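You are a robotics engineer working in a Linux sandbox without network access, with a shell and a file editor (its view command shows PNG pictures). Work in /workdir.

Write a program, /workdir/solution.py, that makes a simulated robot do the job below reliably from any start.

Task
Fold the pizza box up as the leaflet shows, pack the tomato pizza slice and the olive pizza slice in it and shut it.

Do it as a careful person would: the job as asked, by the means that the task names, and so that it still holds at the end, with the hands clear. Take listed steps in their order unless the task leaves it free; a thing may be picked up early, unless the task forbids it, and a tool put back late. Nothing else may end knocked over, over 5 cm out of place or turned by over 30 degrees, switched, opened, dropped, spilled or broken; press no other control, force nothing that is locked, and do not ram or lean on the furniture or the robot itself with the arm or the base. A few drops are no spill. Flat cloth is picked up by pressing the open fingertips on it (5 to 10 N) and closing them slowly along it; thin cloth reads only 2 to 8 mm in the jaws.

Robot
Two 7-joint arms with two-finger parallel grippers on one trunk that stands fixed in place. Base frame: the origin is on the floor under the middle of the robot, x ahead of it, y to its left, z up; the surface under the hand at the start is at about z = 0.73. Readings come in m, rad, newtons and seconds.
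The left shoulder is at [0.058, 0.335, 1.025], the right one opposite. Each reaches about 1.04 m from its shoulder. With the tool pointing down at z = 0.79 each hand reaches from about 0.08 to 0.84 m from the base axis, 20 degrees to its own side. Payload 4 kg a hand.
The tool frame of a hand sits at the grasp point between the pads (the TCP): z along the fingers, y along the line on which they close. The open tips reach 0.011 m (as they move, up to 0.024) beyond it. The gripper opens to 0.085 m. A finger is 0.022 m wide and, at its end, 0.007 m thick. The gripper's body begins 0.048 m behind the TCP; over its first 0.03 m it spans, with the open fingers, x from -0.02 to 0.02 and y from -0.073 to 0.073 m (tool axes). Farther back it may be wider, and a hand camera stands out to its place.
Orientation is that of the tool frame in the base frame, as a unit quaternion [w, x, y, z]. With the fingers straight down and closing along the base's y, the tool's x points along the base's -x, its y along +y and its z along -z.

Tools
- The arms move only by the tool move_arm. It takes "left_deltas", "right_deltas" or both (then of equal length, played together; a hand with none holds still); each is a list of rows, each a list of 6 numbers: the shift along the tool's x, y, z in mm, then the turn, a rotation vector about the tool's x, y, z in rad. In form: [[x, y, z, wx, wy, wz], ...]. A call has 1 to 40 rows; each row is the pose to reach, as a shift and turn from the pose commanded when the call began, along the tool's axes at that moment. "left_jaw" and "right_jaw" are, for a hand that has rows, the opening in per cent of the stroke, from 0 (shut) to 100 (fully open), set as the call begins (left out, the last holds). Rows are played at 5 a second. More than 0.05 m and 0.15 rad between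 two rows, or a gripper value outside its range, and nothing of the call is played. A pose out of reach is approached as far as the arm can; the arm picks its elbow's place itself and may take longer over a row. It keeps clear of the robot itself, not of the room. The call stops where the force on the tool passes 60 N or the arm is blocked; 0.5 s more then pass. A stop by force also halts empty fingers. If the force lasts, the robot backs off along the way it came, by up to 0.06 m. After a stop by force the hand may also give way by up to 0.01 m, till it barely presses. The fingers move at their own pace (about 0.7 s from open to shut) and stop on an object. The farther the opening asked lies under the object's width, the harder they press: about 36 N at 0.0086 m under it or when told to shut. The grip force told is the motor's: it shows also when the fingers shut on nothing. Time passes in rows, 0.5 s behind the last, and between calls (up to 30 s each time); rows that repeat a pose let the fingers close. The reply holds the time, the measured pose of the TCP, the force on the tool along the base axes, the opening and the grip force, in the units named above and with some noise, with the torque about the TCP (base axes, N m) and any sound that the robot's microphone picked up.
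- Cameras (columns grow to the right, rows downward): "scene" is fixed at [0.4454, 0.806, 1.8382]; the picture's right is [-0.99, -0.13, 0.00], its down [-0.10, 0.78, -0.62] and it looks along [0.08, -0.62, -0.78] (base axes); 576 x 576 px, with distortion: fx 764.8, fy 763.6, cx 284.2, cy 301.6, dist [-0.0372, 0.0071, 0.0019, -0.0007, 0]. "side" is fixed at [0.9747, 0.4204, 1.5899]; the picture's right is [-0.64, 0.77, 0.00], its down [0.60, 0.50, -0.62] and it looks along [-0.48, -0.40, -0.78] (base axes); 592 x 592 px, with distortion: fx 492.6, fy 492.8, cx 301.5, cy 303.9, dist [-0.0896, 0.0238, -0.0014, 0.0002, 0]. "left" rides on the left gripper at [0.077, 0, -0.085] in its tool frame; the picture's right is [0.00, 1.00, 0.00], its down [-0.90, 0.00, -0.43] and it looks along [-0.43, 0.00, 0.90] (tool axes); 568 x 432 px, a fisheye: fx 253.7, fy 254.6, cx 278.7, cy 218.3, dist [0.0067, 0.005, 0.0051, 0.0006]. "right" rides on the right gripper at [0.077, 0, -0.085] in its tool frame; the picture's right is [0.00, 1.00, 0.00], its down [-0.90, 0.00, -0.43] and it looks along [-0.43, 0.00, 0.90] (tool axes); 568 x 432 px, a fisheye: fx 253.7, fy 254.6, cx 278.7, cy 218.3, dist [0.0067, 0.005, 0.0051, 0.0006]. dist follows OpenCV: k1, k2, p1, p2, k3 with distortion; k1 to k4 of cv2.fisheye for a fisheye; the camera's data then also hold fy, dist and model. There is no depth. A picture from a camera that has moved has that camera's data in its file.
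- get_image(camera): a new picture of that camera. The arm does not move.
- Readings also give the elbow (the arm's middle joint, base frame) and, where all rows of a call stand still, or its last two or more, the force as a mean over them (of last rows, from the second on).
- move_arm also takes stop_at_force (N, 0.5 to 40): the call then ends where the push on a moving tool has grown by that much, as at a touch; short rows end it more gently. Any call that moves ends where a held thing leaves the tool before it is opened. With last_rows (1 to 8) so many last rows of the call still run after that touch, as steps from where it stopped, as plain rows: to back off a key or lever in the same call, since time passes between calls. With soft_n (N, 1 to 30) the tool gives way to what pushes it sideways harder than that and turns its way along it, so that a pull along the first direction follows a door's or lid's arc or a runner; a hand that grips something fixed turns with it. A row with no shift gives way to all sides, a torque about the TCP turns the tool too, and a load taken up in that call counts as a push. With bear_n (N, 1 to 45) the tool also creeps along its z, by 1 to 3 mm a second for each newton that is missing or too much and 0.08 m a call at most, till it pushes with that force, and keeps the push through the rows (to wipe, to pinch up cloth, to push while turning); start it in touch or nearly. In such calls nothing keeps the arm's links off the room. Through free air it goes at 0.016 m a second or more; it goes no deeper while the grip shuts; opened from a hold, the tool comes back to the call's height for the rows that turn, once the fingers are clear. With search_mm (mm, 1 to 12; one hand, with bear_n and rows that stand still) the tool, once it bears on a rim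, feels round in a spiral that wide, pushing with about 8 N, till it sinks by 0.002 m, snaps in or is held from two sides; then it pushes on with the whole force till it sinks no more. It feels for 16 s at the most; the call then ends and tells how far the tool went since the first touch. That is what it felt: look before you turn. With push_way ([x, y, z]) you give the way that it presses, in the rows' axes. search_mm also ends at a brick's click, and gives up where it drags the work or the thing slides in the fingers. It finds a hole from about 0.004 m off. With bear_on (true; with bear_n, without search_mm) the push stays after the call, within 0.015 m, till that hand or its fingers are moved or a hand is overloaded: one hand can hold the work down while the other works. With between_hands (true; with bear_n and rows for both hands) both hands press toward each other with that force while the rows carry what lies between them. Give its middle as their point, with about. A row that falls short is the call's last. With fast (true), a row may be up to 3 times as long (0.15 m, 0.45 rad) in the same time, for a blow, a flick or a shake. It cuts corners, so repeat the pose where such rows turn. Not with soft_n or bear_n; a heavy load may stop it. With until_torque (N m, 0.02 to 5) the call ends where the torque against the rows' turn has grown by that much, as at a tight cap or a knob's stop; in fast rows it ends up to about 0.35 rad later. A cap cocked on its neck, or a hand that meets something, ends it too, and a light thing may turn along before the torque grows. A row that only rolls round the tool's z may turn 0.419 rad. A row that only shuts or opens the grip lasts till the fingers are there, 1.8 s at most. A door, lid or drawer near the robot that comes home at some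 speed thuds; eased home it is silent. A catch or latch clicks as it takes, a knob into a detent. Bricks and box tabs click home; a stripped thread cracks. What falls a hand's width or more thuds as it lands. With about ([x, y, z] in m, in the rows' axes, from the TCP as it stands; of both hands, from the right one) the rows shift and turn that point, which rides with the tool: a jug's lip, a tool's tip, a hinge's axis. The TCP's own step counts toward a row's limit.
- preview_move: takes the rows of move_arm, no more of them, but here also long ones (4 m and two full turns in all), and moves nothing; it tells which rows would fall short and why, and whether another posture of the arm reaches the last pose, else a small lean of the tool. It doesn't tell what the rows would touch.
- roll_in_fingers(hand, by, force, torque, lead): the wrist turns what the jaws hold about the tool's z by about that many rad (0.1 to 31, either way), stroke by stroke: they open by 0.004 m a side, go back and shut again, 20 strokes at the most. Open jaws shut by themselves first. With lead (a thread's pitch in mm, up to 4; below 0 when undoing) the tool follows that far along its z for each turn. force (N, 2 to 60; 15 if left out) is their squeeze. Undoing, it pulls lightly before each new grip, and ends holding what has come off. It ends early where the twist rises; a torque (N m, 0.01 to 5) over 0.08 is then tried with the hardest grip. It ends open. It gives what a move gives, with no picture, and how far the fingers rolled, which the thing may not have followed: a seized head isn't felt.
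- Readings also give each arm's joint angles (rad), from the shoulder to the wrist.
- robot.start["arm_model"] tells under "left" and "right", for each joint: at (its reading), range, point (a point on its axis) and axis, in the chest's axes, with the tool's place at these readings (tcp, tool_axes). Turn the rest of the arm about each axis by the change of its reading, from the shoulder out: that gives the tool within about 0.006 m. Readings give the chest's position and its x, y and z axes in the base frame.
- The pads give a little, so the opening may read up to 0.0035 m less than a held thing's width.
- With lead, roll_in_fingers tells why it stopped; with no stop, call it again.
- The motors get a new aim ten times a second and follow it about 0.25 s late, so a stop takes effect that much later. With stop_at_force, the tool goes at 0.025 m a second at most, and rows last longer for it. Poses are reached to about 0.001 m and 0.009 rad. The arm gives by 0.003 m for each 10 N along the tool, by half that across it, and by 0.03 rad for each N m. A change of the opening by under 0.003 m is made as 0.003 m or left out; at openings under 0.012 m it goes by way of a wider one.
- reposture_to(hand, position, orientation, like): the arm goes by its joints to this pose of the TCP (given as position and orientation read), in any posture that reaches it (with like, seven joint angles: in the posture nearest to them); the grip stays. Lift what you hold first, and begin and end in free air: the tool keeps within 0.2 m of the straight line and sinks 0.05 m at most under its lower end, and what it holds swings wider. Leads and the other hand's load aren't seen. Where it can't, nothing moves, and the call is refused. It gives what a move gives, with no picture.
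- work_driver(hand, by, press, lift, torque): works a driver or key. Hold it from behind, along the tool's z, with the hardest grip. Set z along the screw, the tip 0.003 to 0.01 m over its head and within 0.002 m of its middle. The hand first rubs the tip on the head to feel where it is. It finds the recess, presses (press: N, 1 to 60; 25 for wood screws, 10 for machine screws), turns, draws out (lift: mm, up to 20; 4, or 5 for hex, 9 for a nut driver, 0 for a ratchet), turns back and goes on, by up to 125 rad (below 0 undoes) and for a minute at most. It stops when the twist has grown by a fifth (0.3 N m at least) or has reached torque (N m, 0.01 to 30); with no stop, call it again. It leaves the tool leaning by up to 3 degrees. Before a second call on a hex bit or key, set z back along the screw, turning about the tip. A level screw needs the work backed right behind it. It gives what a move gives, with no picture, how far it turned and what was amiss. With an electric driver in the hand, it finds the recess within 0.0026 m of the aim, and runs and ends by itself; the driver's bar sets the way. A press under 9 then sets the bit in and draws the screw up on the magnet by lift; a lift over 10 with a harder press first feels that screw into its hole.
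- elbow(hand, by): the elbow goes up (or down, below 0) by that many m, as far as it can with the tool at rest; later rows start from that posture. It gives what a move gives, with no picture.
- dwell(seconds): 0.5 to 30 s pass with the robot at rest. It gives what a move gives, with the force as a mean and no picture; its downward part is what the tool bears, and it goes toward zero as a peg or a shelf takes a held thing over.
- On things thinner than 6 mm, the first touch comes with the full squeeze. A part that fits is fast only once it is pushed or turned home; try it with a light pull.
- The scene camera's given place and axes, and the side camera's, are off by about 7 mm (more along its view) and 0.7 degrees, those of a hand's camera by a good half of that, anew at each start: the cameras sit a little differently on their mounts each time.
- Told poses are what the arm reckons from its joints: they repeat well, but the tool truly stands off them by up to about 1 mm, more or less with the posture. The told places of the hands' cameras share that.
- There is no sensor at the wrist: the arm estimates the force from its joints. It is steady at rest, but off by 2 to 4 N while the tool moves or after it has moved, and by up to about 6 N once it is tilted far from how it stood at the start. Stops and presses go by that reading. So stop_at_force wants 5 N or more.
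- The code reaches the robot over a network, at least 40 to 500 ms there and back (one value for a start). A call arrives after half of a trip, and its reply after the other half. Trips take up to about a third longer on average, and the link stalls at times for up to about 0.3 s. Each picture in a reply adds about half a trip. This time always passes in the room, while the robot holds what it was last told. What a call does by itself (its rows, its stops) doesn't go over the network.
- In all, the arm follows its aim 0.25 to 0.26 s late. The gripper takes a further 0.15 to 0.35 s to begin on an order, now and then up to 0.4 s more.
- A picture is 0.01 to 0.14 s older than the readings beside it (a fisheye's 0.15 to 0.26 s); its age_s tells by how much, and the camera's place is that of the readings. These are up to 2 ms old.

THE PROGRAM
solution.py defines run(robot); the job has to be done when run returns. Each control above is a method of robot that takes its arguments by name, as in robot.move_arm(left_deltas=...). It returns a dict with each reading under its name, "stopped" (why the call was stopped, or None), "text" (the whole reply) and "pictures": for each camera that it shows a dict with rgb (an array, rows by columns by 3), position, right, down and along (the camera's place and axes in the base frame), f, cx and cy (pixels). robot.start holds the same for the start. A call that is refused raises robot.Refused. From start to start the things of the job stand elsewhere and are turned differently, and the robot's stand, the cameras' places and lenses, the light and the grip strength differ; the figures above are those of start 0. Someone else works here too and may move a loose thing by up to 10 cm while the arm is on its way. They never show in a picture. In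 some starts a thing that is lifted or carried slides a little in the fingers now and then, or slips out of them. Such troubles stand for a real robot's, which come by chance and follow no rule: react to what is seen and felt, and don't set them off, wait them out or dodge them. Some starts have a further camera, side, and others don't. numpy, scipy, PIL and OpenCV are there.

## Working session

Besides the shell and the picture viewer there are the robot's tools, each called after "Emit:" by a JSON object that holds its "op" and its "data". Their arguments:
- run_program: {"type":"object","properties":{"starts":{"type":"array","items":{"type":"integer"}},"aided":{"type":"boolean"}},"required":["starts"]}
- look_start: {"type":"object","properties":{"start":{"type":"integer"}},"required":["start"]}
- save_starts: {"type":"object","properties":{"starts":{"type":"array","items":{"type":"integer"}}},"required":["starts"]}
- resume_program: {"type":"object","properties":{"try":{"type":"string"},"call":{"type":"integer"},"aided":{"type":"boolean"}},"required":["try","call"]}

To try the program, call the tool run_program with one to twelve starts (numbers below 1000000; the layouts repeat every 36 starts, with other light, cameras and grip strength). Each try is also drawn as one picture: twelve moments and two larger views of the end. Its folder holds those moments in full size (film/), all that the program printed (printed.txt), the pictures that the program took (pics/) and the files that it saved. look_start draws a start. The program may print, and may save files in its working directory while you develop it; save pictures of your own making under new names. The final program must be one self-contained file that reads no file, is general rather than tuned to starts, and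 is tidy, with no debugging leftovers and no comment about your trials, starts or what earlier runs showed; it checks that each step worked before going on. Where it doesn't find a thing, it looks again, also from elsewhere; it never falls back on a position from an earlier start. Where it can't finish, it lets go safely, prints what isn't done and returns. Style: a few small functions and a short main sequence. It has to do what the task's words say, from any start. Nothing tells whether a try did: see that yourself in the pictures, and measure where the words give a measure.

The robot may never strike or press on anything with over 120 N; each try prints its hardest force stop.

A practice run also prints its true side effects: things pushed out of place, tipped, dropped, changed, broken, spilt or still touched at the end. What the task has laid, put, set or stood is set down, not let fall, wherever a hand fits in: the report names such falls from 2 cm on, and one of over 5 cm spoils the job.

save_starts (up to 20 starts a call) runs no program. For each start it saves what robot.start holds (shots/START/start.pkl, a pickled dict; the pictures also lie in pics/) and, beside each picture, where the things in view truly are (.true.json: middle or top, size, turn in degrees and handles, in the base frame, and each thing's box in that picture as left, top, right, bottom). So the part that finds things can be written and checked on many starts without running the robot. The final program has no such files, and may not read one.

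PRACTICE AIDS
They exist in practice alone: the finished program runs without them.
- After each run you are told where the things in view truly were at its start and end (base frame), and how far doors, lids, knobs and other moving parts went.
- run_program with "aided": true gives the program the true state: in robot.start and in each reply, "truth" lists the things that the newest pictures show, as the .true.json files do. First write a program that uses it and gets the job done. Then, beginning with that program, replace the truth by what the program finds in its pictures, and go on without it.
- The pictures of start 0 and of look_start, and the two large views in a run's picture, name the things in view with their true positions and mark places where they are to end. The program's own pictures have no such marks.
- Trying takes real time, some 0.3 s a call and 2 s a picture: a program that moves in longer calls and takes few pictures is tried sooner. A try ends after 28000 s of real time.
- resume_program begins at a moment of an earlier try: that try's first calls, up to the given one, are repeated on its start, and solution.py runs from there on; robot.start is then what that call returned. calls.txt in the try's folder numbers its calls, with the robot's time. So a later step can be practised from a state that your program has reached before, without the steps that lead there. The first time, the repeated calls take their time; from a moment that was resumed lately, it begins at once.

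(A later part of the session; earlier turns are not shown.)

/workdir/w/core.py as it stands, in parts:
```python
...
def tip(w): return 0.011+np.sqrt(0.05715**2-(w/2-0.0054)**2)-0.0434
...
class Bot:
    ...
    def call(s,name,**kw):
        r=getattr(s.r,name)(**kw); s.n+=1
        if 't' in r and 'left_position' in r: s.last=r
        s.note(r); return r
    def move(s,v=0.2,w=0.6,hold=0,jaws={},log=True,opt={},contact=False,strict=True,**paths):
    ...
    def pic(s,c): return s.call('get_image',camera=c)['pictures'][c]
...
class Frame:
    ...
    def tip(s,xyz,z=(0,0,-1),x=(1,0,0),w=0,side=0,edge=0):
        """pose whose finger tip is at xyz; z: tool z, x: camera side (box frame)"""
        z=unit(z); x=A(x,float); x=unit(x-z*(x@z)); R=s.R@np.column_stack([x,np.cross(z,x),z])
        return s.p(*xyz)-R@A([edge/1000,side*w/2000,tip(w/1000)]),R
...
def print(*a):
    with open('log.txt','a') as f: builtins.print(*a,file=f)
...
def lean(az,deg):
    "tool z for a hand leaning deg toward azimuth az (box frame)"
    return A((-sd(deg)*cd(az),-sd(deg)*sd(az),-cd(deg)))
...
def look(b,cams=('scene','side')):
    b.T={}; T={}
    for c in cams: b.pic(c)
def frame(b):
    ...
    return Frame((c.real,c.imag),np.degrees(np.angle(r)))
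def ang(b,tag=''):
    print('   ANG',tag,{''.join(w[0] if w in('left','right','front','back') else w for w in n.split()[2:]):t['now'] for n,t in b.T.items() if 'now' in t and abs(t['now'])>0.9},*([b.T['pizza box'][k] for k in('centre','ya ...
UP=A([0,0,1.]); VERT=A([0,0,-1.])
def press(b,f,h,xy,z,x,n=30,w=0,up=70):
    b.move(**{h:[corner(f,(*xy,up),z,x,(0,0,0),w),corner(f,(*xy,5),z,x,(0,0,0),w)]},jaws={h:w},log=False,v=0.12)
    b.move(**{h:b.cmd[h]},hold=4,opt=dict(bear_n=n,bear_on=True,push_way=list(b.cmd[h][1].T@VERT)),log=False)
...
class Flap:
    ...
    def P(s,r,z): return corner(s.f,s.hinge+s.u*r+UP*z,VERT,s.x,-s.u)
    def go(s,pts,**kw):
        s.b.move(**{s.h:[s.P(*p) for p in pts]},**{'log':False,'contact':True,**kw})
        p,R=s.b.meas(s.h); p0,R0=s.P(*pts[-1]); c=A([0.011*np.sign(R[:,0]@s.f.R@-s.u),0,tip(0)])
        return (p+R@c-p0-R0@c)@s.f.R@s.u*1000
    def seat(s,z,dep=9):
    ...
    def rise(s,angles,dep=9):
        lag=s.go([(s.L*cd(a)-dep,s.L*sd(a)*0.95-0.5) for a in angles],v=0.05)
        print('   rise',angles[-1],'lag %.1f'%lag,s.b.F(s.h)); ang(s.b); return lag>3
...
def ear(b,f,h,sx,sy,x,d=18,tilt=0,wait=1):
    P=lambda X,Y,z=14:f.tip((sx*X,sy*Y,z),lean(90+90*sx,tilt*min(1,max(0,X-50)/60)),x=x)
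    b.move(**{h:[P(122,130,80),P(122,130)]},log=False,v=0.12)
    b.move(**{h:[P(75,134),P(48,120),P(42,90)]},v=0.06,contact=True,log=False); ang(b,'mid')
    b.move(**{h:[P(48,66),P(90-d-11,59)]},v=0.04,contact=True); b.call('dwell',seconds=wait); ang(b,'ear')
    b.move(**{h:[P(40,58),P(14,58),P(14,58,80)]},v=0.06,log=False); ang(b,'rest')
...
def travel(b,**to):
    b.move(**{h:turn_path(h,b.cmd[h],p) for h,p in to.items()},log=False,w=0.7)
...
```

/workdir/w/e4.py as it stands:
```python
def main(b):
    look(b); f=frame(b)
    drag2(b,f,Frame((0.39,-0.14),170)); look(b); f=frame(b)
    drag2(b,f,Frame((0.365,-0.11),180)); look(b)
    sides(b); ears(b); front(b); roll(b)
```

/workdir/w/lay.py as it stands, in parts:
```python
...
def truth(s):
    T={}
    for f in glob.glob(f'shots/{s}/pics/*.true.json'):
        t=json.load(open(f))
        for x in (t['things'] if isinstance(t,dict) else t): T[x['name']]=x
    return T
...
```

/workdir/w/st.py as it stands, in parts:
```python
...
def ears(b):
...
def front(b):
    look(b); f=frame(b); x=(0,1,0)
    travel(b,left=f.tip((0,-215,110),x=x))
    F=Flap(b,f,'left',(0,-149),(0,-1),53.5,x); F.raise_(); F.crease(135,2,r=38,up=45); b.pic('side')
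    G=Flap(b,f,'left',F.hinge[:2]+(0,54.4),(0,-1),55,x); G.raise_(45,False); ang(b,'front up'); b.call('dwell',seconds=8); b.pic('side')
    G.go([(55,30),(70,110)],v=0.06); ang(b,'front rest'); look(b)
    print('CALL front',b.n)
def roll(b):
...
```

```bash
cd /workdir; cat w/st.py; cat w/e4.py; cat w/lib.py; cat w/lay.py
```

```text
X=(-1,0,0)
def sides(b):
    f=frame(b); Y=-40
    for s,w,h in ((1,'left','right'),(-1,'right','left')):
        x=(-s,0,0); d=1 if h=='right' else -1
        travel(b,**{h:corner(f,(-25*s,Y+25*d,80),lean(90*d,45),x,(0,0,0)),w:f.tip((160*s,Y,130),x=x)})
        press(b,f,h,(-25*s,Y+25*d),lean(90*d,45),x)
        F=Flap(b,f,w,(91*s,Y),(s,0),52,x); F.raise_(); F.crease(154,12)
        lift(b,w,0.08); lift(b,h,0.08); look(b); f=frame(b)
        travel(b,left=f.tip((0,-170,160),x=X),right=f.tip((0,130,160),x=X))
    print('CALL sides',b.n)
def ears(b):
    f=frame(b)
    press(b,f,'left',(0,-50),lean(-90,35),X,25)
    for s in (1,-1): ear(b,f,'right',s,1,X,tilt=12*(s>0),d=22,wait=2)
    lift(b,'left',0.1); look(b); f=frame(b)
    b.move(left=f.tip((0,-150,120),x=X),right=corner(f,(0,45,100),lean(90,30),X,(0,0,0)),log=False)
    press(b,f,'right',(0,45),lean(90,30),X,30)
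    for s in (1,-1): ear(b,f,'left',s,-1,X,d=20,wait=2)
    print('CALL ears',b.n)
def front(b):
    look(b); f=frame(b); x=(0,1,0)
    travel(b,left=f.tip((0,-215,110),x=x))
    F=Flap(b,f,'left',(0,-149),(0,-1),53.5,x); F.raise_(); F.crease(135,2,r=38,up=45); b.pic('side')
    G=Flap(b,f,'left',F.hinge[:2]+(0,54.4),(0,-1),55,x); G.raise_(45,False); ang(b,'front up'); b.call('dwell',seconds=8); b.pic('side')
    G.go([(55,30),(70,110)],v=0.06); ang(b,'front rest'); look(b)
    print('CALL front',b.n)
def roll(b):
    f=frame(b); w=30
    O=lambda Y,z,t:f.tip(A([0,Y,z])+A([0,cd(t),sd(t)])*w/2,lean(-90,t),X,w)
    travel(b,left=O(-160,100,50)); b.move(left=O(-155,38,50),jaws={'left':w},log=False,v=0.1)
    for pts in ([O(-120,38,50)],[O(-95,40,50)],[O(-95,36,35),O(-95,32,20)],[O(-95,22,0)]):
        b.move(left=pts,v=0.04,w=0.35,contact=True); ang(b)
    b.pic('side')
    for k in (20,10,0):
        b.move(left=f.tip((0,-95+k/2+(0 if k else 3),22),x=X,w=k),jaws={'left':k},hold=5,contact=True); ang(b,k)
    b.move(left=b.cmd['left'],jaws={'left':30},hold=4,contact=True); lift(b,'left',0.1); lift(b,'right',0.1); look(b); ang(b,'rolled')
    print('CALL roll',b.n)
def main(b):
    look(b); f=frame(b)
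    drag2(b,f,Frame((0.39,-0.14),170)); look(b); f=frame(b)
    drag2(b,f,Frame((0.365,-0.11),180)); look(b)
    sides(b); ears(b); front(b); roll(b)
import json,pickle,glob,numpy as np,cv2
def loadpic(path):
    c=json.load(open(path.replace('.png','.json')))
    c={k:(np.array(v) if isinstance(v,list) else v) for k,v in c.items()}
    c['rgb']=cv2.imread(path)[:,:,::-1].copy()
    return c
def project(c,P):
    P=np.asarray(P,float)-c['position']
    x,y,z=P@c['right'],P@c['down'],P@c['along']
    d=c.get('dist',np.zeros(5))
    if c.get('model')=='fisheye':
        r=np.hypot(x,y)+1e-12; th=np.arctan2(r,z); t2=th*th
        s=th*(1+t2*(d[0]+t2*(d[1]+t2*(d[2]+t2*d[3]))))/r
        u,v=x*s,y*s
    else:
        a,b=x/z,y/z; r2=a*a+b*b; k=1+r2*(d[0]+r2*(d[1]+r2*d[4]))
        u=a*k+2*d[2]*a*b+d[3]*(r2+2*a*a); v=b*k+d[2]*(r2+2*b*b)+2*d[3]*a*b
    return np.stack([c['f']*u+c['cx'],c.get('fy',c['f'])*v+c['cy']],-1)
def ortho(c,o,ex,ey,w,h,res):
    u,v=np.meshgrid((np.arange(int(w/res))+.5)*res-w/2,(np.arange(int(h/res))+.5)*res-h/2)
    P=np.array(o)+u[...,None]*np.array(ex)+v[...,None]*np.array(ey)
    m=project(c,P).astype(np.float32)
    return cv2.remap(c['rgb'],m[...,0],m[...,1],cv2.INTER_CUBIC)
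def save(p,im,gain=1.0):
    cv2.imwrite(p,np.clip(im[:,:,::-1].astype(float)*gain,0,255).astype(np.uint8))
import sys,json,glob; sys.path.insert(0,'w')
from lib import *
OUT=[(0,-202.5),(86,-202.5),(91,-147),(91,-149),(132,-149),(143,-129),(143,129),(132,149),(87.3,150),(131,200),(131,305),(87.3,322),(82,328),(71,372),(0,372)]
OUT=np.array(OUT+[(-x,y) for x,y in OUT[::-1]])/1000
def truth(s):
    T={}
    for f in glob.glob(f'shots/{s}/pics/*.true.json'):
        t=json.load(open(f))
        for x in (t['things'] if isinstance(t,dict) else t): T[x['name']]=x
    return T
def R2(a): a=np.radians(a); return np.array([[np.cos(a),-np.sin(a)],[np.sin(a),np.cos(a)]])
if __name__=='__main__':
  tiles=[]
  for s in range(36):
    T=truth(s); c=loadpic(f'shots/{s}/pics/000_side.png')
    res=0.005; o=np.array([0.55,-0.2,0.73])
    im=np.ascontiguousarray(np.clip(ortho(c,o,[0,-1,0],[-1,0,0],1.4,0.9,res)*1.6,0,255).astype(np.uint8)[:,:,::-1])
    px=lambda P:np.int32(np.c_[(-(P[:,1]-o[1])+0.7)/res,(-(P[:,0]-o[0])+0.45)/res])
    b=T['pizza box']; cv2.polylines(im,[px(OUT@R2(b['yaw']).T+b['centre'][:2])],True,(0,0,255))
    txt=f"{s} box {b['centre'][:2]} {b['yaw']}"
    for n,t in T.items():
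        if 'size' in t and 'centre' in t and n!='pizza box':
            q=np.array([[1,1],[1,-1],[-1,-1],[-1,1]])*np.array(t['size'][:2])/2@R2(t['yaw']).T+t['centre'][:2]
            cv2.polylines(im,[px(q)],True,(255,0,0))
            if n=='pizza box leaflet': k=q[np.argsort(q@R2(t['yaw'])[:,1]*np.sign(R2(t['yaw'])[0,1]))[:2]]; txt+=f" leaf {k[np.argsort(k[:,1])].round(2).tolist()}"
            if n=='serving board': txt+=f" board {t['centre'][:2]} ymin {q[:,1].min():.3f}"
    for x in (0.2,0.4,0.6,0.8): cv2.polylines(im,[px(np.array([[x,0.5],[x,0.46]]))],False,(0,255,0))
    cv2.polylines(im,[px(np.array([[0.1,0],[0.16,0]]))],False,(0,255,0))
    cv2.putText(im,str(s),(3,14),0,0.5,(0,255,255)); tiles.append(im); print(txt)
  cv2.imwrite('w/a.png',np.vstack([np.hstack(tiles[i:i+6]) for i in range(0,36,6)]))
```

View /workdir/start0/pics/000_side.png

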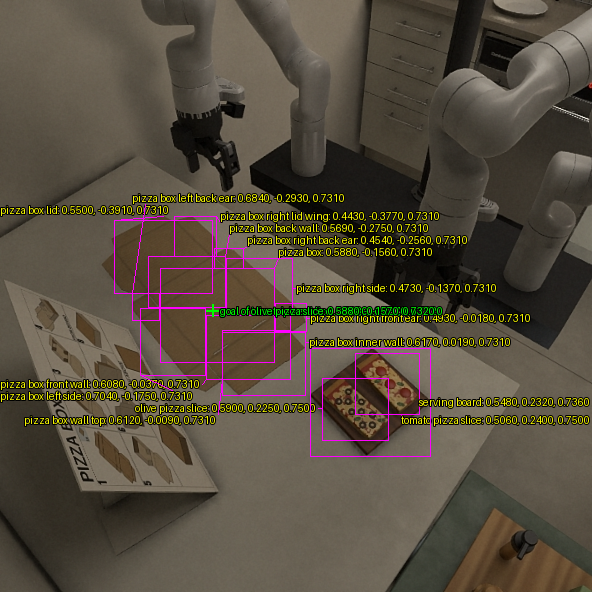

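```bash
cd /workdir; ls runs; ls runs/020_start4 runs/020_start4/pics runs/020_start4/film; cut -c1-200 runs/020_start4/log.txt | tail -75; cat w/leaf.py
```

```text
003_start0
004_start0
005_start4
006_start4
007_start4
008_start4
009_start4
010_start4
011_start4
012_start4
013_start4
014_start4
015_start4
016_start4
017_start4
018_start4
019_start4
020_start4
runs/020_start4:
calls.txt
film
film.png
log.txt
pics
printed.txt
solution.py

runs/020_start4/film:
00_0s.png
01_12s.png
02_23s.png
03_43s.png
04_66s.png
05_86s.png
06_119s.png
07_142s.png
08_161s.png
09_186s.png
10_220s.png
11_240s.png

runs/020_start4/pics:
000_left.json
000_left.png
000_right.json
000_right.png
000_scene.json
000_scene.png
000_side.json
000_side.png
001_scene.json
001_scene.png
002_side.json
002_side.png
010_scene.json
010_scene.png
011_side.json
011_side.png
018_scene.json
018_scene.png
019_side.json
019_side.png
042_scene.json
042_scene.png
043_side.json
043_side.png
066_scene.json
066_scene.png
067_side.json
067_side.png
087_scene.json
087_scene.png
088_side.json
088_side.png
105_scene.json
105_scene.png
106_side.json
106_side.png
121_side.json
121_side.png
141_scene.json
141_scene.png
142_side.json
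142_side.png
   FRAME 0.3804 -0.1260 174.3 n=5
12 t20 left [ 0.3874 -0.0568  0.7551] err [ 0.1 -0.1  2.6] 0.005 F [-1.6  2.8  9.7] w 0.0  
12 t20 right [ 0.3606 -0.3219  0.7558] err [-0.1  0.5  3.5] 0.004 F [-1.5  2.8  9.3] w 0.0  
13 t21 left [ 0.3668 -0.0422  0.7556] err [ 1.8 -1.8  3.1] 0.009 F [ 1.4 -0.5  5.2] w 0.0  
13 t21 right [ 0.3657 -0.3093  0.7555] err [ 0.7 -1.9  3.2] 0.005 F [-2.9 -4.9 12.9] w 0.0  
   FRAME 0.3740 -0.1157 177.0 n=4
   seat lag 8.2 [-13.4   2.6   5. ]
   rise 22 lag 8.6 [-12.6   1.2   1.4]
   ANG  {'rside': 19.0} [0.376, -0.115, 0.731] 177.0 0
   seat lag 7.4 [-11.4  -0.1   4.5]
   seat lag 8.9 [-13.5   0.2   5.2]
   rise 28 lag 8.1 [-11.9   1.5   3.9]
   ANG  {'rside': 29.8} [0.376, -0.115, 0.731] 177.0 0
   ANG top {'rfear': -15.4, 'rside': 146.9, 'rbear': -15.3} [0.376, -0.115, 0.731] 177.0 0
   ANG held 12 [-5.   1.   5.1] {'rfear': -27.7, 'rside': 149.9, 'rbear': -27.7} [0.377, -0.115, 0.731] 176.0 0
   ANG rest {'rfear': -12.8, 'rside': 89.4, 'rbear': -12.7} [0.377, -0.115, 0.731] 176.0 0
   FRAME 0.3760 -0.1154 176.5 n=5
   seat lag 9.0 [13.9 -0.4  0.8]
   rise 22 lag 8.1 [12.5  0.3  0.7]
   ANG  {'lside': 23.7, 'rside': 89.3, 'rfear': -12.8, 'rbear': -12.7} [0.376, -0.116, 0.731] 176.0 0
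   seat lag 8.2 [10.3 -1.2  0. ]
   rise 28 lag 5.6 [ 6.1 -1.8  0.7]
   ANG  {'lside': 36.1, 'rside': 89.3, 'rfear': -12.8, 'rbear': -12.7} [0.375, -0.117, 0.731] 176.0 0
   ANG top {'lside': 145.9, 'rside': 89.3, 'lfear': -13.2, 'rfear': -12.8, 'lbear': -13.1, 'rbear': -12.7} [0.375, -0.117, 0.731] 176.0 0
   ANG held 12 [3.7 0.5 6. ] {'lside': 149.8, 'rside': 89.3, 'lfear': -27.7, 'rfear': -12.8, 'lbear': -27.7, 'rbear': -12.7} [0.375, -0.117, 0.731] 176.0 0
   ANG rest {'lside': 89.3, 'rside': 89.3, 'lfear': -12.7, 'rfear': -12.8, 'lbear': -12.7, 'rbear': -12.7} [0.375, -0.117, 0.731] 176.0 0
   FRAME 0.3752 -0.1164 176.4 n=5
CALL sides 55
   FRAME 0.3752 -0.1164 176.4 n=5
   ANG mid {'rfear': -12.8, 'rside': 91.6, 'lfear': -12.7, 'lside': 88.7, 'rbear': 85.5, 'lbear': -12.7} [0.395, -0.1, 0.731] -176.0 0
60 t131 right [ 0.3161 -0.1715  0.7681] err [ 0.9  0.3 -0.4] 0.008 F [ 0.2 -0.2 -0.9] w 0.0  
   ANG ear {'rfear': -12.8, 'rside': 76.9, 'lfear': -12.7, 'lside': 88.6, 'rbear': 171.6, 'lbear': -12.7} [0.396, -0.091, 0.731] -180.0 0
   ANG rest {'rfear': -12.8, 'rside': 76.7, 'lfear': -12.7, 'lside': 88.6, 'rbear': 97.6, 'lbear': -12.7} [0.395, -0.092, 0.731] 180.0 0
   ANG mid {'rfear': -12.8, 'rside': 76.7, 'lfear': -12.7, 'lside': 88.6, 'rbear': 97.5, 'lbear': -12.7} [0.395, -0.092, 0.731] 180.0 0
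65 t144 right [ 0.4288 -0.1788  0.7684] err [ 0.4  0.  -0.1] 0.004 F [-2.  -1.4  1.8] w 0.0  
   ANG ear {'rfear': -12.7, 'rside': 76.7, 'lfear': -12.7, 'lside': 88.6, 'rbear': 97.5, 'lbear': -12.7} [0.395, -0.092, 0.731] -180.0 0
   ANG rest {'rfear': -12.7, 'rside': 76.7, 'lfear': -12.7, 'lside': 88.6, 'rbear': 97.5, 'lbear': -12.7} [0.395, -0.092, 0.731] -180.0 0
   FRAME 0.3942 -0.0920 -179.8 n=5
   ANG mid {'rbear': 97.5, 'rside': 91.3, 'lbear': -12.7, 'lside': 88.6, 'rfear': 113.0, 'lfear': -12.7} [0.395, -0.092, 0.731] -180.0 0
76 t166 left [ 0.3346 -0.0335  0.7691] err [-0.4 -0.4  0.6] 0.006 F [-0.5  0.7  1.1] w 0.0  
   ANG ear {'rbear': 97.5, 'rside': 85.2, 'lbear': -12.7, 'lside': 88.6, 'rfear': 152.7, 'lfear': -12.7} [0.395, -0.092, 0.731] -180.0 0
   ANG rest {'rbear': 97.5, 'rside': 85.2, 'lbear': -12.7, 'lside': 88.6, 'rfear': 86.2, 'lfear': -12.7} [0.395, -0.092, 0.731] -180.0 0
   ANG mid {'rbear': 97.5, 'rside': 85.2, 'lbear': -12.7, 'lside': 90.6, 'rfear': 86.2, 'lfear': 112.0} [0.395, -0.092, 0.731] -180.0 0
81 t179 left [ 0.4531 -0.0331  0.7683] err [ 0.1 -0.3 -0.2] 0.008 F [-2.1  0.2  1.6] w 0.0  
   ANG ear {'rbear': 97.5, 'rside': 85.2, 'lbear': -12.7, 'lside': 83.5, 'rfear': 86.2, 'lfear': 151.3} [0.395, -0.092, 0.731] -180.0 0
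   ANG rest {'rbear': 97.5, 'rside': 85.2, 'lbear': -12.7, 'lside': 83.5, 'rfear': 86.2, 'lfear': 85.6} [0.395, -0.092, 0.731] -180.0 0
CALL ears 83
   FRAME 0.3952 -0.0916 -179.7 n=5
   seat lag 8.2 [-1.6 15.5  7.7]
   rise 22 lag 9.3 [-0.3 15.6  3.3]
   ANG  {'rbear': 97.4, 'lfear': 85.6, 'rside': 85.2, 'lside': 83.5, 'rfear': 86.2, 'lbear': -12.7, 'walltop': 9.4, 'innerwall': 10.3} [0.395, -0.093, 0.731] -180.0 0
   seat lag 8.1 [ 0.2 14.7  6.7]
   rise 28 lag 8.5 [ 0.1 15.4  5.3]
   ANG  {'rbear': 97.4, 'lfear': 85.6, 'rside': 85.2, 'lside': 83.5, 'rfear': 86.2, 'lbear': -12.7, 'walltop': 13.4, 'innerwall': 15.5} [0.395, -0.093, 0.731] -180.0 0
   ANG top {'rbear': 97.4, 'lfear': 85.6, 'rside': 85.2, 'lside': 83.5, 'rfear': 86.2, 'lbear': -12.7, 'fwall': 5.9, 'walltop': 10.2, 'innerwall': 128.7} [0.396, -0.093, 0.731] -180.0 0
   ANG held 2 [-0.2  2.2  1.5] {'rbear': 97.4, 'lfear': 85.6, 'rside': 85.2, 'lside': 83.5, 'rfear': 86.2, 'lbear': -12.7, 'fwall': 5.0, 'walltop': 9.9, 'innerwall': 128.8} [0.396, -0.093, 0.731] -180
   ANG rest {'rbear': 97.4, 'lfear': 85.6, 'rside': 85.2, 'lside': 83.5, 'rfear': 86.2, 'lbear': -12.7, 'fwall': 1.3, 'walltop': 1.4, 'innerwall': 71.9} [0.396, -0.093, 0.731] -180.0 0
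   seat lag 11.6 [-5.8 22.7 37.2]
   seat lag 9.0 [-6.2 20.3 36.6]
   rise 28 lag -0.3 [-0.5  3.6  1.2]
   ANG  {'rbear': 97.4, 'lfear': 85.5, 'rside': 85.2, 'lside': 83.5, 'rfear': 86.2, 'lbear': -12.6, 'fwall': 4.1, 'walltop': 6.4, 'innerwall': 119.6} [0.396, -0.093, 0.731] -180.0 0
   seat lag 8.8 [-5.8 20.8 38.6]
   rise 28 lag -0.4 [-1.1  3.4  0.4]
   ANG  {'rbear': 97.4, 'lfear': 85.5, 'rside': 85.2, 'lside': 83.5, 'rfear': 86.2, 'lbear': -12.6, 'fwall': 4.2, 'walltop': 6.2, 'innerwall': 119.5} [0.396, -0.093, 0.731] -180.0 0
   seat lag 8.9 [-7.8 19.9 39. ]
   rise 28 lag -0.2 [-0.2  1.6 -0.3]
   ANG  {'rbear': 97.4, 'lfear': 85.5, 'rside': 85.2, 'lside': 83.5, 'rfear': 86.1, 'lbear': -12.6, 'fwall': 3.8, 'walltop': 6.3, 'innerwall': 119.9} [0.396, -0.093, 0.731] -180.0 0
   seat lag 9.0 [-7.6 20.1 34.5]
   rise 28 lag -0.0 [-2.5  3.9  0. ]
   ANG  {'rbear': 97.4, 'lfear': 85.5, 'rside': 85.2, 'lside': 83.5, 'rfear': 86.1, 'lbear': -12.6, 'fwall': 4.4, 'walltop': 6.4, 'innerwall': 119.2} [0.396, -0.094, 0.731] -180.0 0
   seat lag 8.8 [-5.2 19.3 38.4]
   rise 28 lag -0.1 [-0.5  2.8  0. ]
   ANG  {'rbear': 97.4, 'lfear': 85.5, 'rside': 85.2, 'lside': 83.5, 'rfear': 86.1, 'lbear': -12.6, 'fwall': 4.1, 'walltop': 6.6, 'innerwall': 119.9} [0.396, -0.094, 0.731] -180.0 0
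HALT
   ANG end {'innerwall': 120.0, 'walltop': 6.6, 'fwall': 4.1, 'rbear': 97.4, 'rfear': 86.1, 'lfear': 85.5, 'rside': 85.2, 'lside': 83.5, 'lbear': -12.6} [0.396, -0.094, 0.731] -180.0 0
import sys; sys.path.insert(0,'w')
from lib import *
import glob
ims=[cv2.imread(f)[::-1,::-1] for f in sorted(glob.glob('runs/003_start0/pics/0*_right.png'))[1:]]
while len(ims)%3: ims.append(ims[0]*0)
M=np.vstack([np.hstack(ims[i:i+3]) for i in range(0,len(ims),3)])
cv2.imwrite('w/a.png',np.clip(M*1.6,0,255).astype(np.uint8))
```

View /workdir/runs/020_start4/film.png

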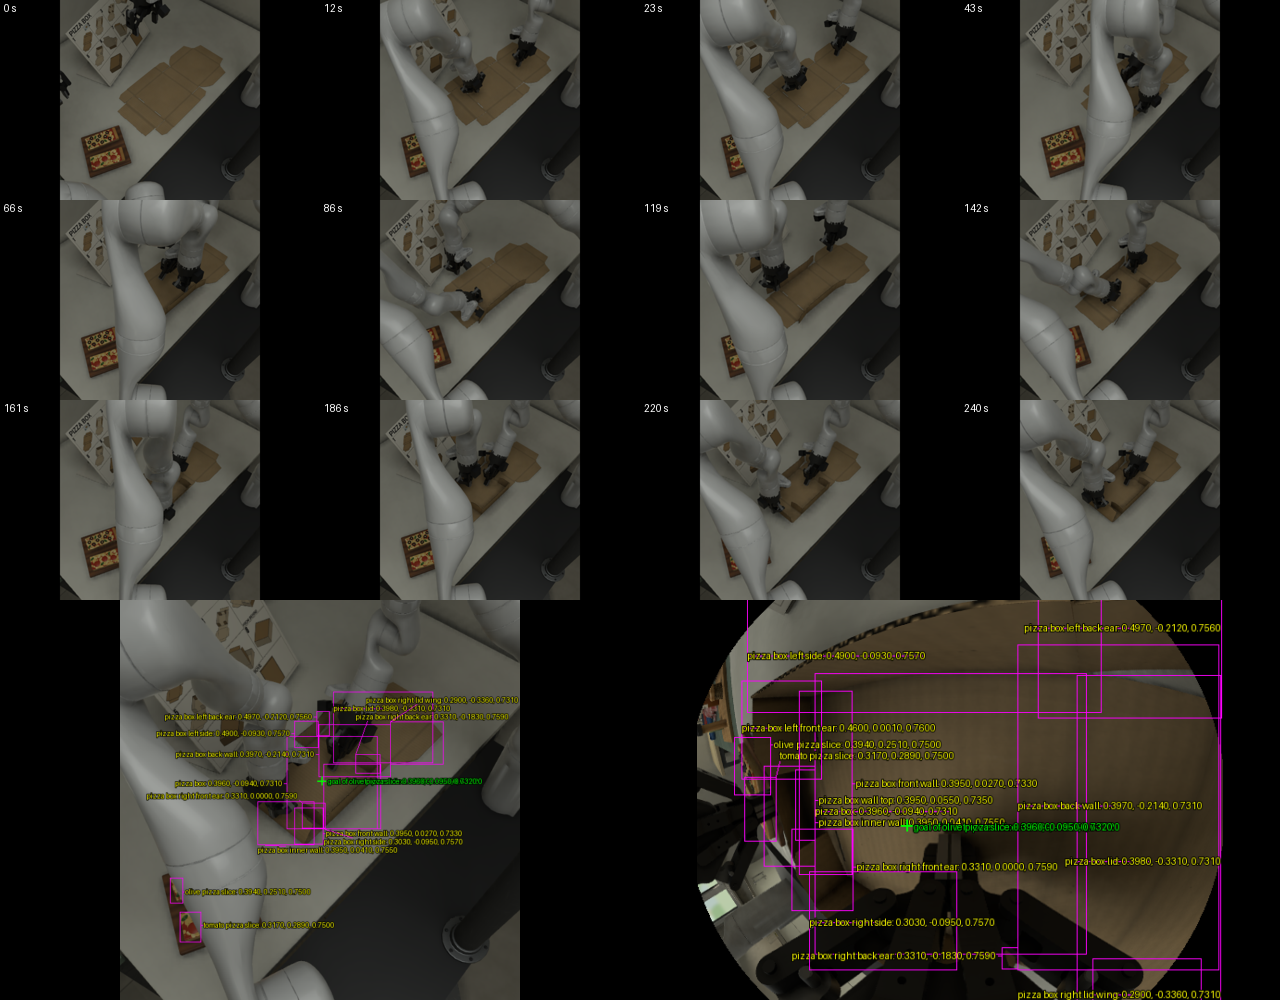

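```bash
cd /workdir; python w/leaf.py; cat runs/020_start4/calls.txt | cut -c1-120 | sed -n 50,70p; cat shots/4/pics/000_side.true.json | head -c 2500
```

```text
50 109.6 s move_arm
51 111.0 s move_arm
52 112.3 s move_arm
53 112.7 s get_image
54 113.2 s get_image
55 119.0 s move_arm
56 121.6 s move_arm
57 123.4 s move_arm
58 126.0 s move_arm
59 128.8 s move_arm
60 130.8 s move_arm
61 133.7 s dwell
62 136.7 s move_arm
63 139.6 s move_arm
64 142.4 s move_arm
65 144.4 s move_arm
66 147.2 s dwell
67 150.2 s move_arm
68 151.6 s move_arm
69 152.0 s get_image
70 152.4 s get_image
{"time_s": 0.0, "things": [{"name": "pizza box", "centre": [0.367, -0.083, 0.731], "size": [0.182, 0.189, 0.002], "yaw": 180.0, "tilt": 0, "foot_top_z": [0.73, 0.732], "box": [229, 281, 325, 372]}, {"name": "tomato pizza slice", "centre": [0.317, 0.289, 0.75], "size": [0.125, 0.054, 0.016], "yaw": 62.0, "tilt": 0, "foot_top_z": [0.742, 0.758], "box": [216, 168, 258, 212]}, {"name": "pizza box inside", "top": [0.367, -0.084, 0.732], "size": [0.156, 0.156], "yaw": 180.0}, {"name": "olive pizza slice", "centre": [0.394, 0.251, 0.75], "size": [0.125, 0.054, 0.016], "yaw": 67.0, "tilt": 0, "foot_top_z": [0.742, 0.758], "box": [252, 176, 288, 220]}, {"name": "serving board", "centre": [0.355, 0.27, 0.736], "size": [0.17, 0.16, 0.012], "yaw": -26.0, "tilt": 0, "foot_top_z": [0.73, 0.742], "box": [209, 166, 298, 231]}, {"name": "bottle pump", "centre": [0.501, 0.57, 0.796], "size": [0.052, 0.032, 0.112], "yaw": 0.0, "tilt": 1, "foot_top_z": [0.739, 0.852], "box": [288, 74, 295, 94]}, {"name": "pizza box left side", "centre": [0.484, -0.084, 0.731], "moves": "turns", "axis": [-0.01, -1.0, 0.0], "pivot": [0.458, -0.084, 0.731], "now": 0.0, "shut_open": [90.0, 0.0], "box": [312, 279, 351, 359]}, {"name": "pizza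 box left front ear", "centre": [0.485, 0.038, 0.731], "handles": [[0.475, 0.06, 0.731]], "moves": "turns", "axis": [1.0, -0.01, 0.0], "pivot": [0.486, 0.008, 0.731], "now": -0.0, "shut_open": [90.0, 0.0], "box": [309, 258, 335, 282]}, {"name": "pizza box left back ear", "centre": [0.483, -0.204, 0.731], "handles": [[0.472, -0.225, 0.731]], "moves": "turns", "axis": [-1.0, 0.01, 0.0], "pivot": [0.484, -0.176, 0.731], "now": 0.0, "shut_open": [90.0, 0.0], "box": [326, 357, 353, 386]}, {"name": "pizza box front wall", "centre": [0.368, 0.038, 0.731], "moves": "turns", "axis": [1.0, -0.01, 0.0], "pivot": [0.368, 0.012, 0.731], "now": -0.0, "shut_open": [90.0, 0.0], "box": [227, 262, 312, 291]}, {"name": "pizza box back wall", "centre": [0.366, -0.204, 0.731], "moves": "turns", "axis": [-1.0, 0.01, 0.0], "pivot": [0.367, -0.178, 0.731], "now": -0.0, "shut_open": [90.0, 0.0], "box": [234, 360, 330, 396]}, {"name": "pizza box leaflet", "centre": [0.732, -0.117, 0.863], "size": [0.42, 0.193, 0.265], "yaw": -72.0, "tilt": 0, "foot_top_z": [0.73, 0.995], "box": [361, 148, 600, 425]}, {"name": "pizza box wall top", "centre": [0.368, 0.066, 0.731], "moves": "turns", "axis": [1.0, -0.01, 0.0], "pivot": [0.368, 0.064, 0.731], "now": -0.0, "shut_open": [90.0, 0.0], "box": [2
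```

View /workdir/w/a.png

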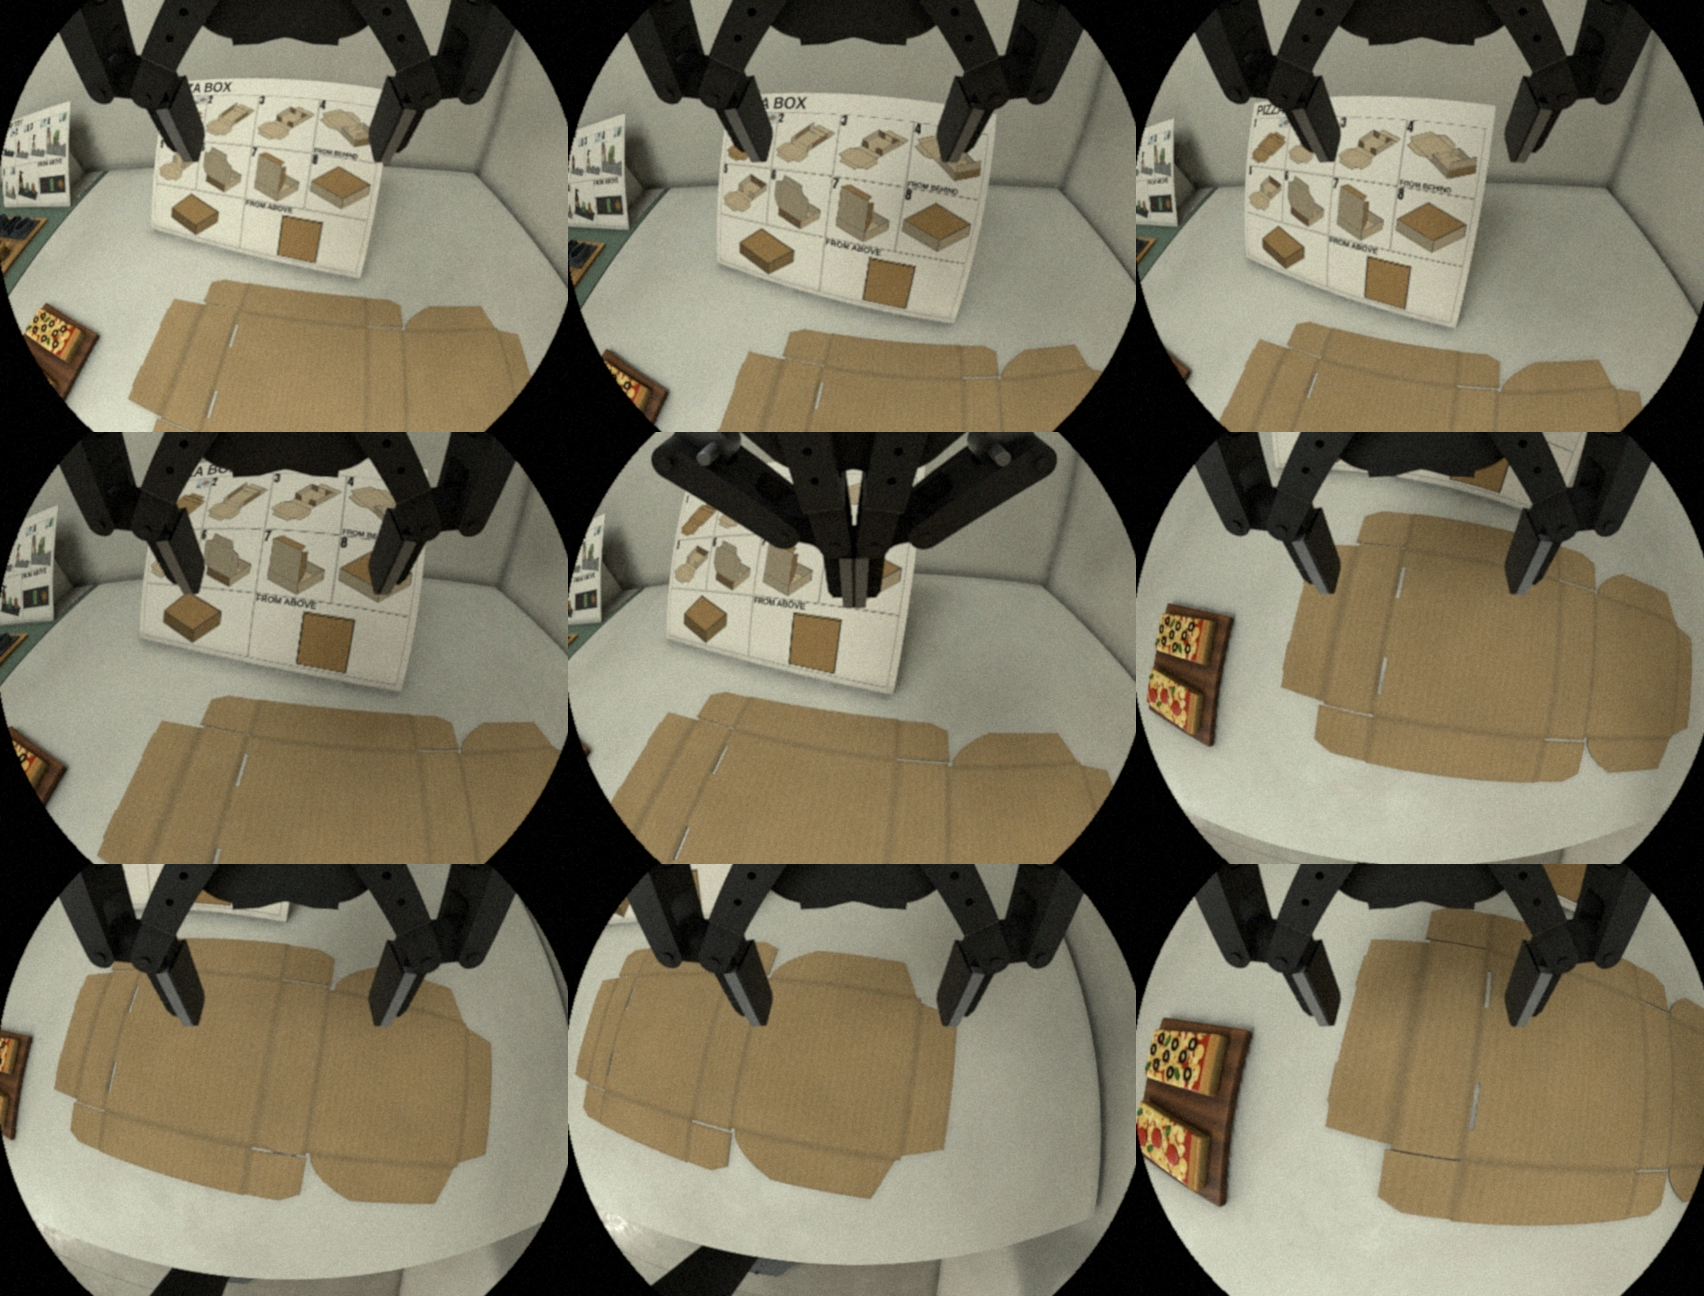

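```bash
cd /workdir; python - <<'E'
import sys; sys.path.insert(0,'w')
from lay import *
for n,t in truth(4).items():
    print(n,{k:v for k,v in t.items() if k not in('name','box')})
E
cat w/kin.py | head -80; cat w/off.py; cat w/chk.py
```

```text
pizza box {'centre': [0.367, -0.083, 0.731], 'size': [0.182, 0.189, 0.002], 'yaw': 180.0, 'tilt': 0, 'foot_top_z': [0.73, 0.732]}
tomato pizza slice {'centre': [0.317, 0.289, 0.75], 'size': [0.125, 0.054, 0.016], 'yaw': 62.0, 'tilt': 0, 'foot_top_z': [0.742, 0.758]}
pizza box inside {'top': [0.367, -0.084, 0.732], 'size': [0.156, 0.156], 'yaw': 180.0}
olive pizza slice {'centre': [0.394, 0.251, 0.75], 'size': [0.125, 0.054, 0.016], 'yaw': 67.0, 'tilt': 0, 'foot_top_z': [0.742, 0.758]}
serving board {'centre': [0.355, 0.27, 0.736], 'size': [0.17, 0.16, 0.012], 'yaw': -26.0, 'tilt': 0, 'foot_top_z': [0.73, 0.742]}
bottle pump {'centre': [0.501, 0.57, 0.796], 'size': [0.052, 0.032, 0.112], 'yaw': 0.0, 'tilt': 1, 'foot_top_z': [0.739, 0.852]}
pizza box left side {'centre': [0.484, -0.084, 0.731], 'moves': 'turns', 'axis': [-0.01, -1.0, 0.0], 'pivot': [0.458, -0.084, 0.731], 'now': 0.0, 'shut_open': [90.0, 0.0]}
pizza box left front ear {'centre': [0.485, 0.038, 0.731], 'handles': [[0.475, 0.06, 0.731]], 'moves': 'turns', 'axis': [1.0, -0.01, 0.0], 'pivot': [0.486, 0.008, 0.731], 'now': -0.0, 'shut_open': [90.0, 0.0]}
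pizza box left back ear {'centre': [0.483, -0.204, 0.731], 'handles': [[0.472, -0.225, 0.731]], 'moves': 'turns', 'axis': [-1.0, 0.01, 0.0], 'pivot': [0.484, -0.176, 0.731], 'now': 0.0, 'shut_open': [90.0, 0.0]}
pizza box front wall {'centre': [0.368, 0.038, 0.731], 'moves': 'turns', 'axis': [1.0, -0.01, 0.0], 'pivot': [0.368, 0.012, 0.731], 'now': -0.0, 'shut_open': [90.0, 0.0]}
pizza box back wall {'centre': [0.366, -0.204, 0.731], 'moves': 'turns', 'axis': [-1.0, 0.01, 0.0], 'pivot': [0.367, -0.178, 0.731], 'now': -0.0, 'shut_open': [90.0, 0.0]}
pizza box leaflet {'centre': [0.732, -0.117, 0.863], 'size': [0.42, 0.193, 0.265], 'yaw': -72.0, 'tilt': 0, 'foot_top_z': [0.73, 0.995]}
pizza box wall top {'centre': [0.368, 0.066, 0.731], 'moves': 'turns', 'axis': [1.0, -0.01, 0.0], 'pivot': [0.368, 0.064, 0.731], 'now': -0.0, 'shut_open': [90.0, 0.0]}
pizza box inner wall {'centre': [0.369, 0.094, 0.731], 'handles': [[0.369, 0.112, 0.731]], 'moves': 'turns', 'axis': [1.0, -0.01, 0.0], 'pivot': [0.369, 0.068, 0.731], 'now': -0.0, 'shut_open': [90.0, 0.0]}
pizza box right side {'centre': [0.25, -0.082, 0.731], 'moves': 'turns', 'axis': [0.01, 1.0, 0.0], 'pivot': [0.276, -0.082, 0.731], 'now': 0.0, 'shut_open': [90.0, 0.0]}
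palm brush {'centre': [0.58, 0.575, 0.774], 'size': [0.049, 0.049, 0.068], 'yaw': 90.0, 'tilt': 0, 'foot_top_z': [0.74, 0.808]}
class Arm:
    def __init__(s,model,chest):
        s.at=A(model['at']); s.rng=A(model['range']); s.pt=A(model['point'])+chest; s.ax=A([unit(a) for a in model['axis']])
        s.tcp=A(model['tcp'])+chest; s.R0=A(model['tool_axes']).T
    def fk(s,q):
        R=np.eye(3); t=np.zeros(3); P=[];W=[]
        for p,a,d in zip(s.pt,s.ax,q-s.at):
            P.append(R@p+t); W.append(R@a)
            Q=Rot.from_rotvec(a*d).as_matrix(); t=t+R@(p-Q@p); R=R@Q
        return R@s.tcp+t,R@s.R0,A(P),A(W)
    def step(s,q,p,R,pull=None):
        p0,R0,P,W=s.fk(q)
        e=np.r_[p-p0,Rot.from_matrix(R@R0.T).as_rotvec()]
        J=np.vstack([np.cross(W,p0-P).T,W.T]); Ji=J.T@np.linalg.inv(J@J.T+1e-4*np.eye(6))
        dq=Ji@e
        if pull is not None: dq+=(np.eye(7)-Ji@J)@pull
        return q+dq*min(1,0.3/max(abs(dq).max(),1e-9)),e
    def ik(s,p,R,q3=-0.5):
        """elbow-up posture with the third joint near q3"""
        q=s.at.copy(); q[2]=q3
        for it in range(60):
            if it<3:
                R0=s.fk(q); x=R0[1][:,0]; q[6]+=np.arctan2(np.cross(x,R[:,0])@R0[3][6],x@R[:,0])
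            q,e=s.step(q,p,R,np.eye(7)[2]*(q3-q[2]))
            q[3]=max(q[3],0.05)
        if abs(q[4])>np.pi/2 and abs((q[4]+np.pi)%(2*np.pi)-np.pi)>2.2: q[4]+=np.pi; q[5]*=-1; q[6]+=np.pi
        q=(q+np.pi)%(2*np.pi)-np.pi
        return q,np.linalg.norm(e[:3]),min((q-s.rng[:,0]).min(),(s.rng[:,1]-q).min())
def hand_boxes(w):
    t=tip(w/1000)*1000; h=w/2; B=[]
    k=64+9*w/85; kz=-62-26*w/85
    for s in (1,-1):
        for x,y0,y1,z0,z1 in [(11,h,h+7,t-38,t),(11,h,h+12,t-40,t-7),(17,h,h+34,t-54,t-40)]+[(20,(h+34)*(1-u)+k*u-16,(h+34)*(1-u)+k*u,(t-47)*(1-u)+kz*u-7,(t-47)*(1-u)+kz*u+5) for u in (0.25,0.5,0.75,1)]:
            B.append((-x,x,*sorted((s*y0,s*y1)),z0,z1))
    B+=[(-20,20,-42,42,-102,-48),(-38,38,-38,38,-160,-102),(-42,42,-42,42,-350,-160),(-56,-30,-20,20,-122,-84),(66,102,-18,18,-115,-84),(38,70,-6,6,-127,-105),(38,85,-45,45,-167,-139)]
    return A(B,float)
def hand_points(w,res=9):
    out=[]
    for b in hand_boxes(w):
        g=[np.linspace(b[2*i],b[2*i+1],int(np.ceil((b[2*i+1]-b[2*i])/res))+1) for i in range(3)]
        P=np.stack(np.meshgrid(*g),-1).reshape(-1,3)
        out.append(P[((P==b[::2])|(P==b[1::2])).any(1)])
    return np.vstack(out)/1000
_HP={}
def hp(pose,w):
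    if w not in _HP: _HP[w]=hand_points(w,14)
    return _HP[w]@pose[1].T+pose[0]
def dist_to_hand(P,pose,w):
    L=(P-pose[0])@pose[1]*1000; B=hand_boxes(w)
    d=np.maximum(np.maximum(B[None,:,::2]-L[:,None],L[:,None]-B[None,:,1::2]),0)
    return np.sqrt((d*d).sum(2)).min()
def gap(a,wa,b,wb): return dist_to_hand(hp(a,wa),b,wb)
import pickle,sys
exec(open('/workdir/w/core.py').read().split('import builtins')[0]); exec(open('/workdir/w/kin.py').read())
S=pickle.load(open('/workdir/shots/4/start.pkl','rb'))
ARM={h:Arm(S['arm_model'][h],A(S['chest position'])) for h in ('left','right')}
def lean(az,deg):
    "tool z for a hand leaning deg toward azimuth az (box frame)"
    return (-sd(deg)*cd(az),-sd(deg)*sd(az),-cd(deg))
def hdir(az): return (cd(az),sd(az),0)
exec(open('/workdir/w/off.py').read()); exec('def lean'+open('/workdir/w/core.py').read().split('def lean')[1].split('def look')[0])
for c in ((0.367,-0.083),(0.35,-0.3),(0.5,-0.3)):
  f=Frame(c,180)
  for Y in (-20,230):
   for V in (15,20,25,30):
    out=[]
    for x,z in ((153,0),(50,15)):
        l=corner(f,(x,Y,z),lean(-90,V),(1,0,0),(-1,0,0)); r=corner(f,(-x,Y,z),lean(90,V),(1,0,0),(1,0,0))
        out+=['gap %.0f'%min(gap(l,0,r,0),gap(r,0,l,0))]+['%s %.3f %.2f'%(h,*ARM[h].ik(*p)[1:]) for h,p in (('left',l),('right',r))]
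    print(c,Y,V,out)
```

```bash
cd /workdir; python - <<'E'
import re
s=open('w/core.py').read()
s=s.replace("""def ang(b,tag=''):
    print('   ANG',tag,{''.join(w[0] if w in('left','right','front','back') else w for w in n.split()[2:]):t['now'] for n,t in b.T.items() if 'now' in t and abs(t['now'])>0.9},*([b.T['pizza box'][k] for k in('centre','yaw','tilt')] if 'pizza box' in b.T else []))""",
"""SEEN={}
def ang(b,tag='',full=False):
    o=[]
    for n,t in b.T.items():
        if 'now' in t and (abs(t['now']-SEEN.get(n,0))>0.9 or full): SEEN[n]=t['now']; o.append('%s=%.0f'%(''.join(w[0] if w in('left','right','front','back') else w[:4] for w in n.split()[2:]),t['now']))
    t=b.T.get('pizza box'); k=t and (t['centre'],t['yaw'],t['tilt'])
    if k and k!=SEEN.get('box'): SEEN['box']=k; o.append(str(k))
    print('   A%d'%b.n,tag,*o)""")
s=s.replace("""    b.move(**{h:[P(122,130,80),P(122,130)]},log=False,v=0.12)
    b.move(**{h:[P(75,134),P(48,120),P(42,90)]},v=0.06,contact=True,log=False); ang(b,'mid')""",
"""    b.move(**{h:[P(122,130,80)]},log=False,v=0.12); ang(b,'above')
    for p in ((122,130),(100,132),(75,134),(48,120),(42,90)): b.move(**{h:P(*p)},v=0.06,contact=True,log=False); ang(b,'%s %s %s'%(p,b.F('left'),b.F('right')))""")
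open('w/core.py','w').write(s)
s=open('w/st.py').read()
s=s.replace("press(b,f,'left',(0,-50),lean(-90,35),X,25)","ang(b,'pre'); press(b,f,'left',(0,-50),lean(-90,35),X,25); ang(b,'pressed %s'%b.F('left'))")
a=s.index('def front'); c=s.index('def roll')
s=s[:a]+'''def front(b):
    look(b); f=frame(b); x=(0,1,0)
    travel(b,left=f.tip((0,-215,110),x=x))
    F=Flap(b,f,'left',(0,-149),(0,-1),53.5,x)
    F.go([(F.L+7,75)],jaws={'left':0},v=0.15)
    for k in range(4):
        F.seat(25)
        if F.rise([1,2,3.5,5,7.5,10,13,16,19,22]): break
    F.seat(20)
    G=Flap(b,f,'left',F.hinge[:2]+(0,54.4),(0,-1),107.9,x)
    G.rise([1,2,3.5,5.5,7.5,10,13]); G.rise([16,20,24]); G.rise([28,33]); G.rise([38,44])
    for p in ((45,66),(20,64),(0,62),(-20,62),(-35,62)): G.go([p],v=0.05); ang(b,'%s %s'%(p,b.F('left')))
    b.call('dwell',seconds=6); b.pic('side')
    G.go([(20,62),(75,70),(80,110)],v=0.06); ang(b,'front rest'); look(b)
    print('CALL front',b.n)
'''+s[c:]
s=s.replace("b.move(left=O(-155,38,50),jaws={'left':w},log=False,v=0.1)","b.move(left=O(-160,26,50),jaws={'left':w},log=False,v=0.1)").replace("[O(-120,38,50)]","[O(-125,32,50)],[O(-108,40,50)]").replace("travel(b,left=O(-160,100,50))","travel(b,left=O(-170,100,50))")
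open('w/st.py','w').write(s)
open('w/e4.py','w').write('''def main(b):
    look(b); ang(b,'start'); ears(b); front(b); roll(b)
''')
E
cat w/core.py w/st.py w/e4.py > solution.py
```

```text
(no output)
```

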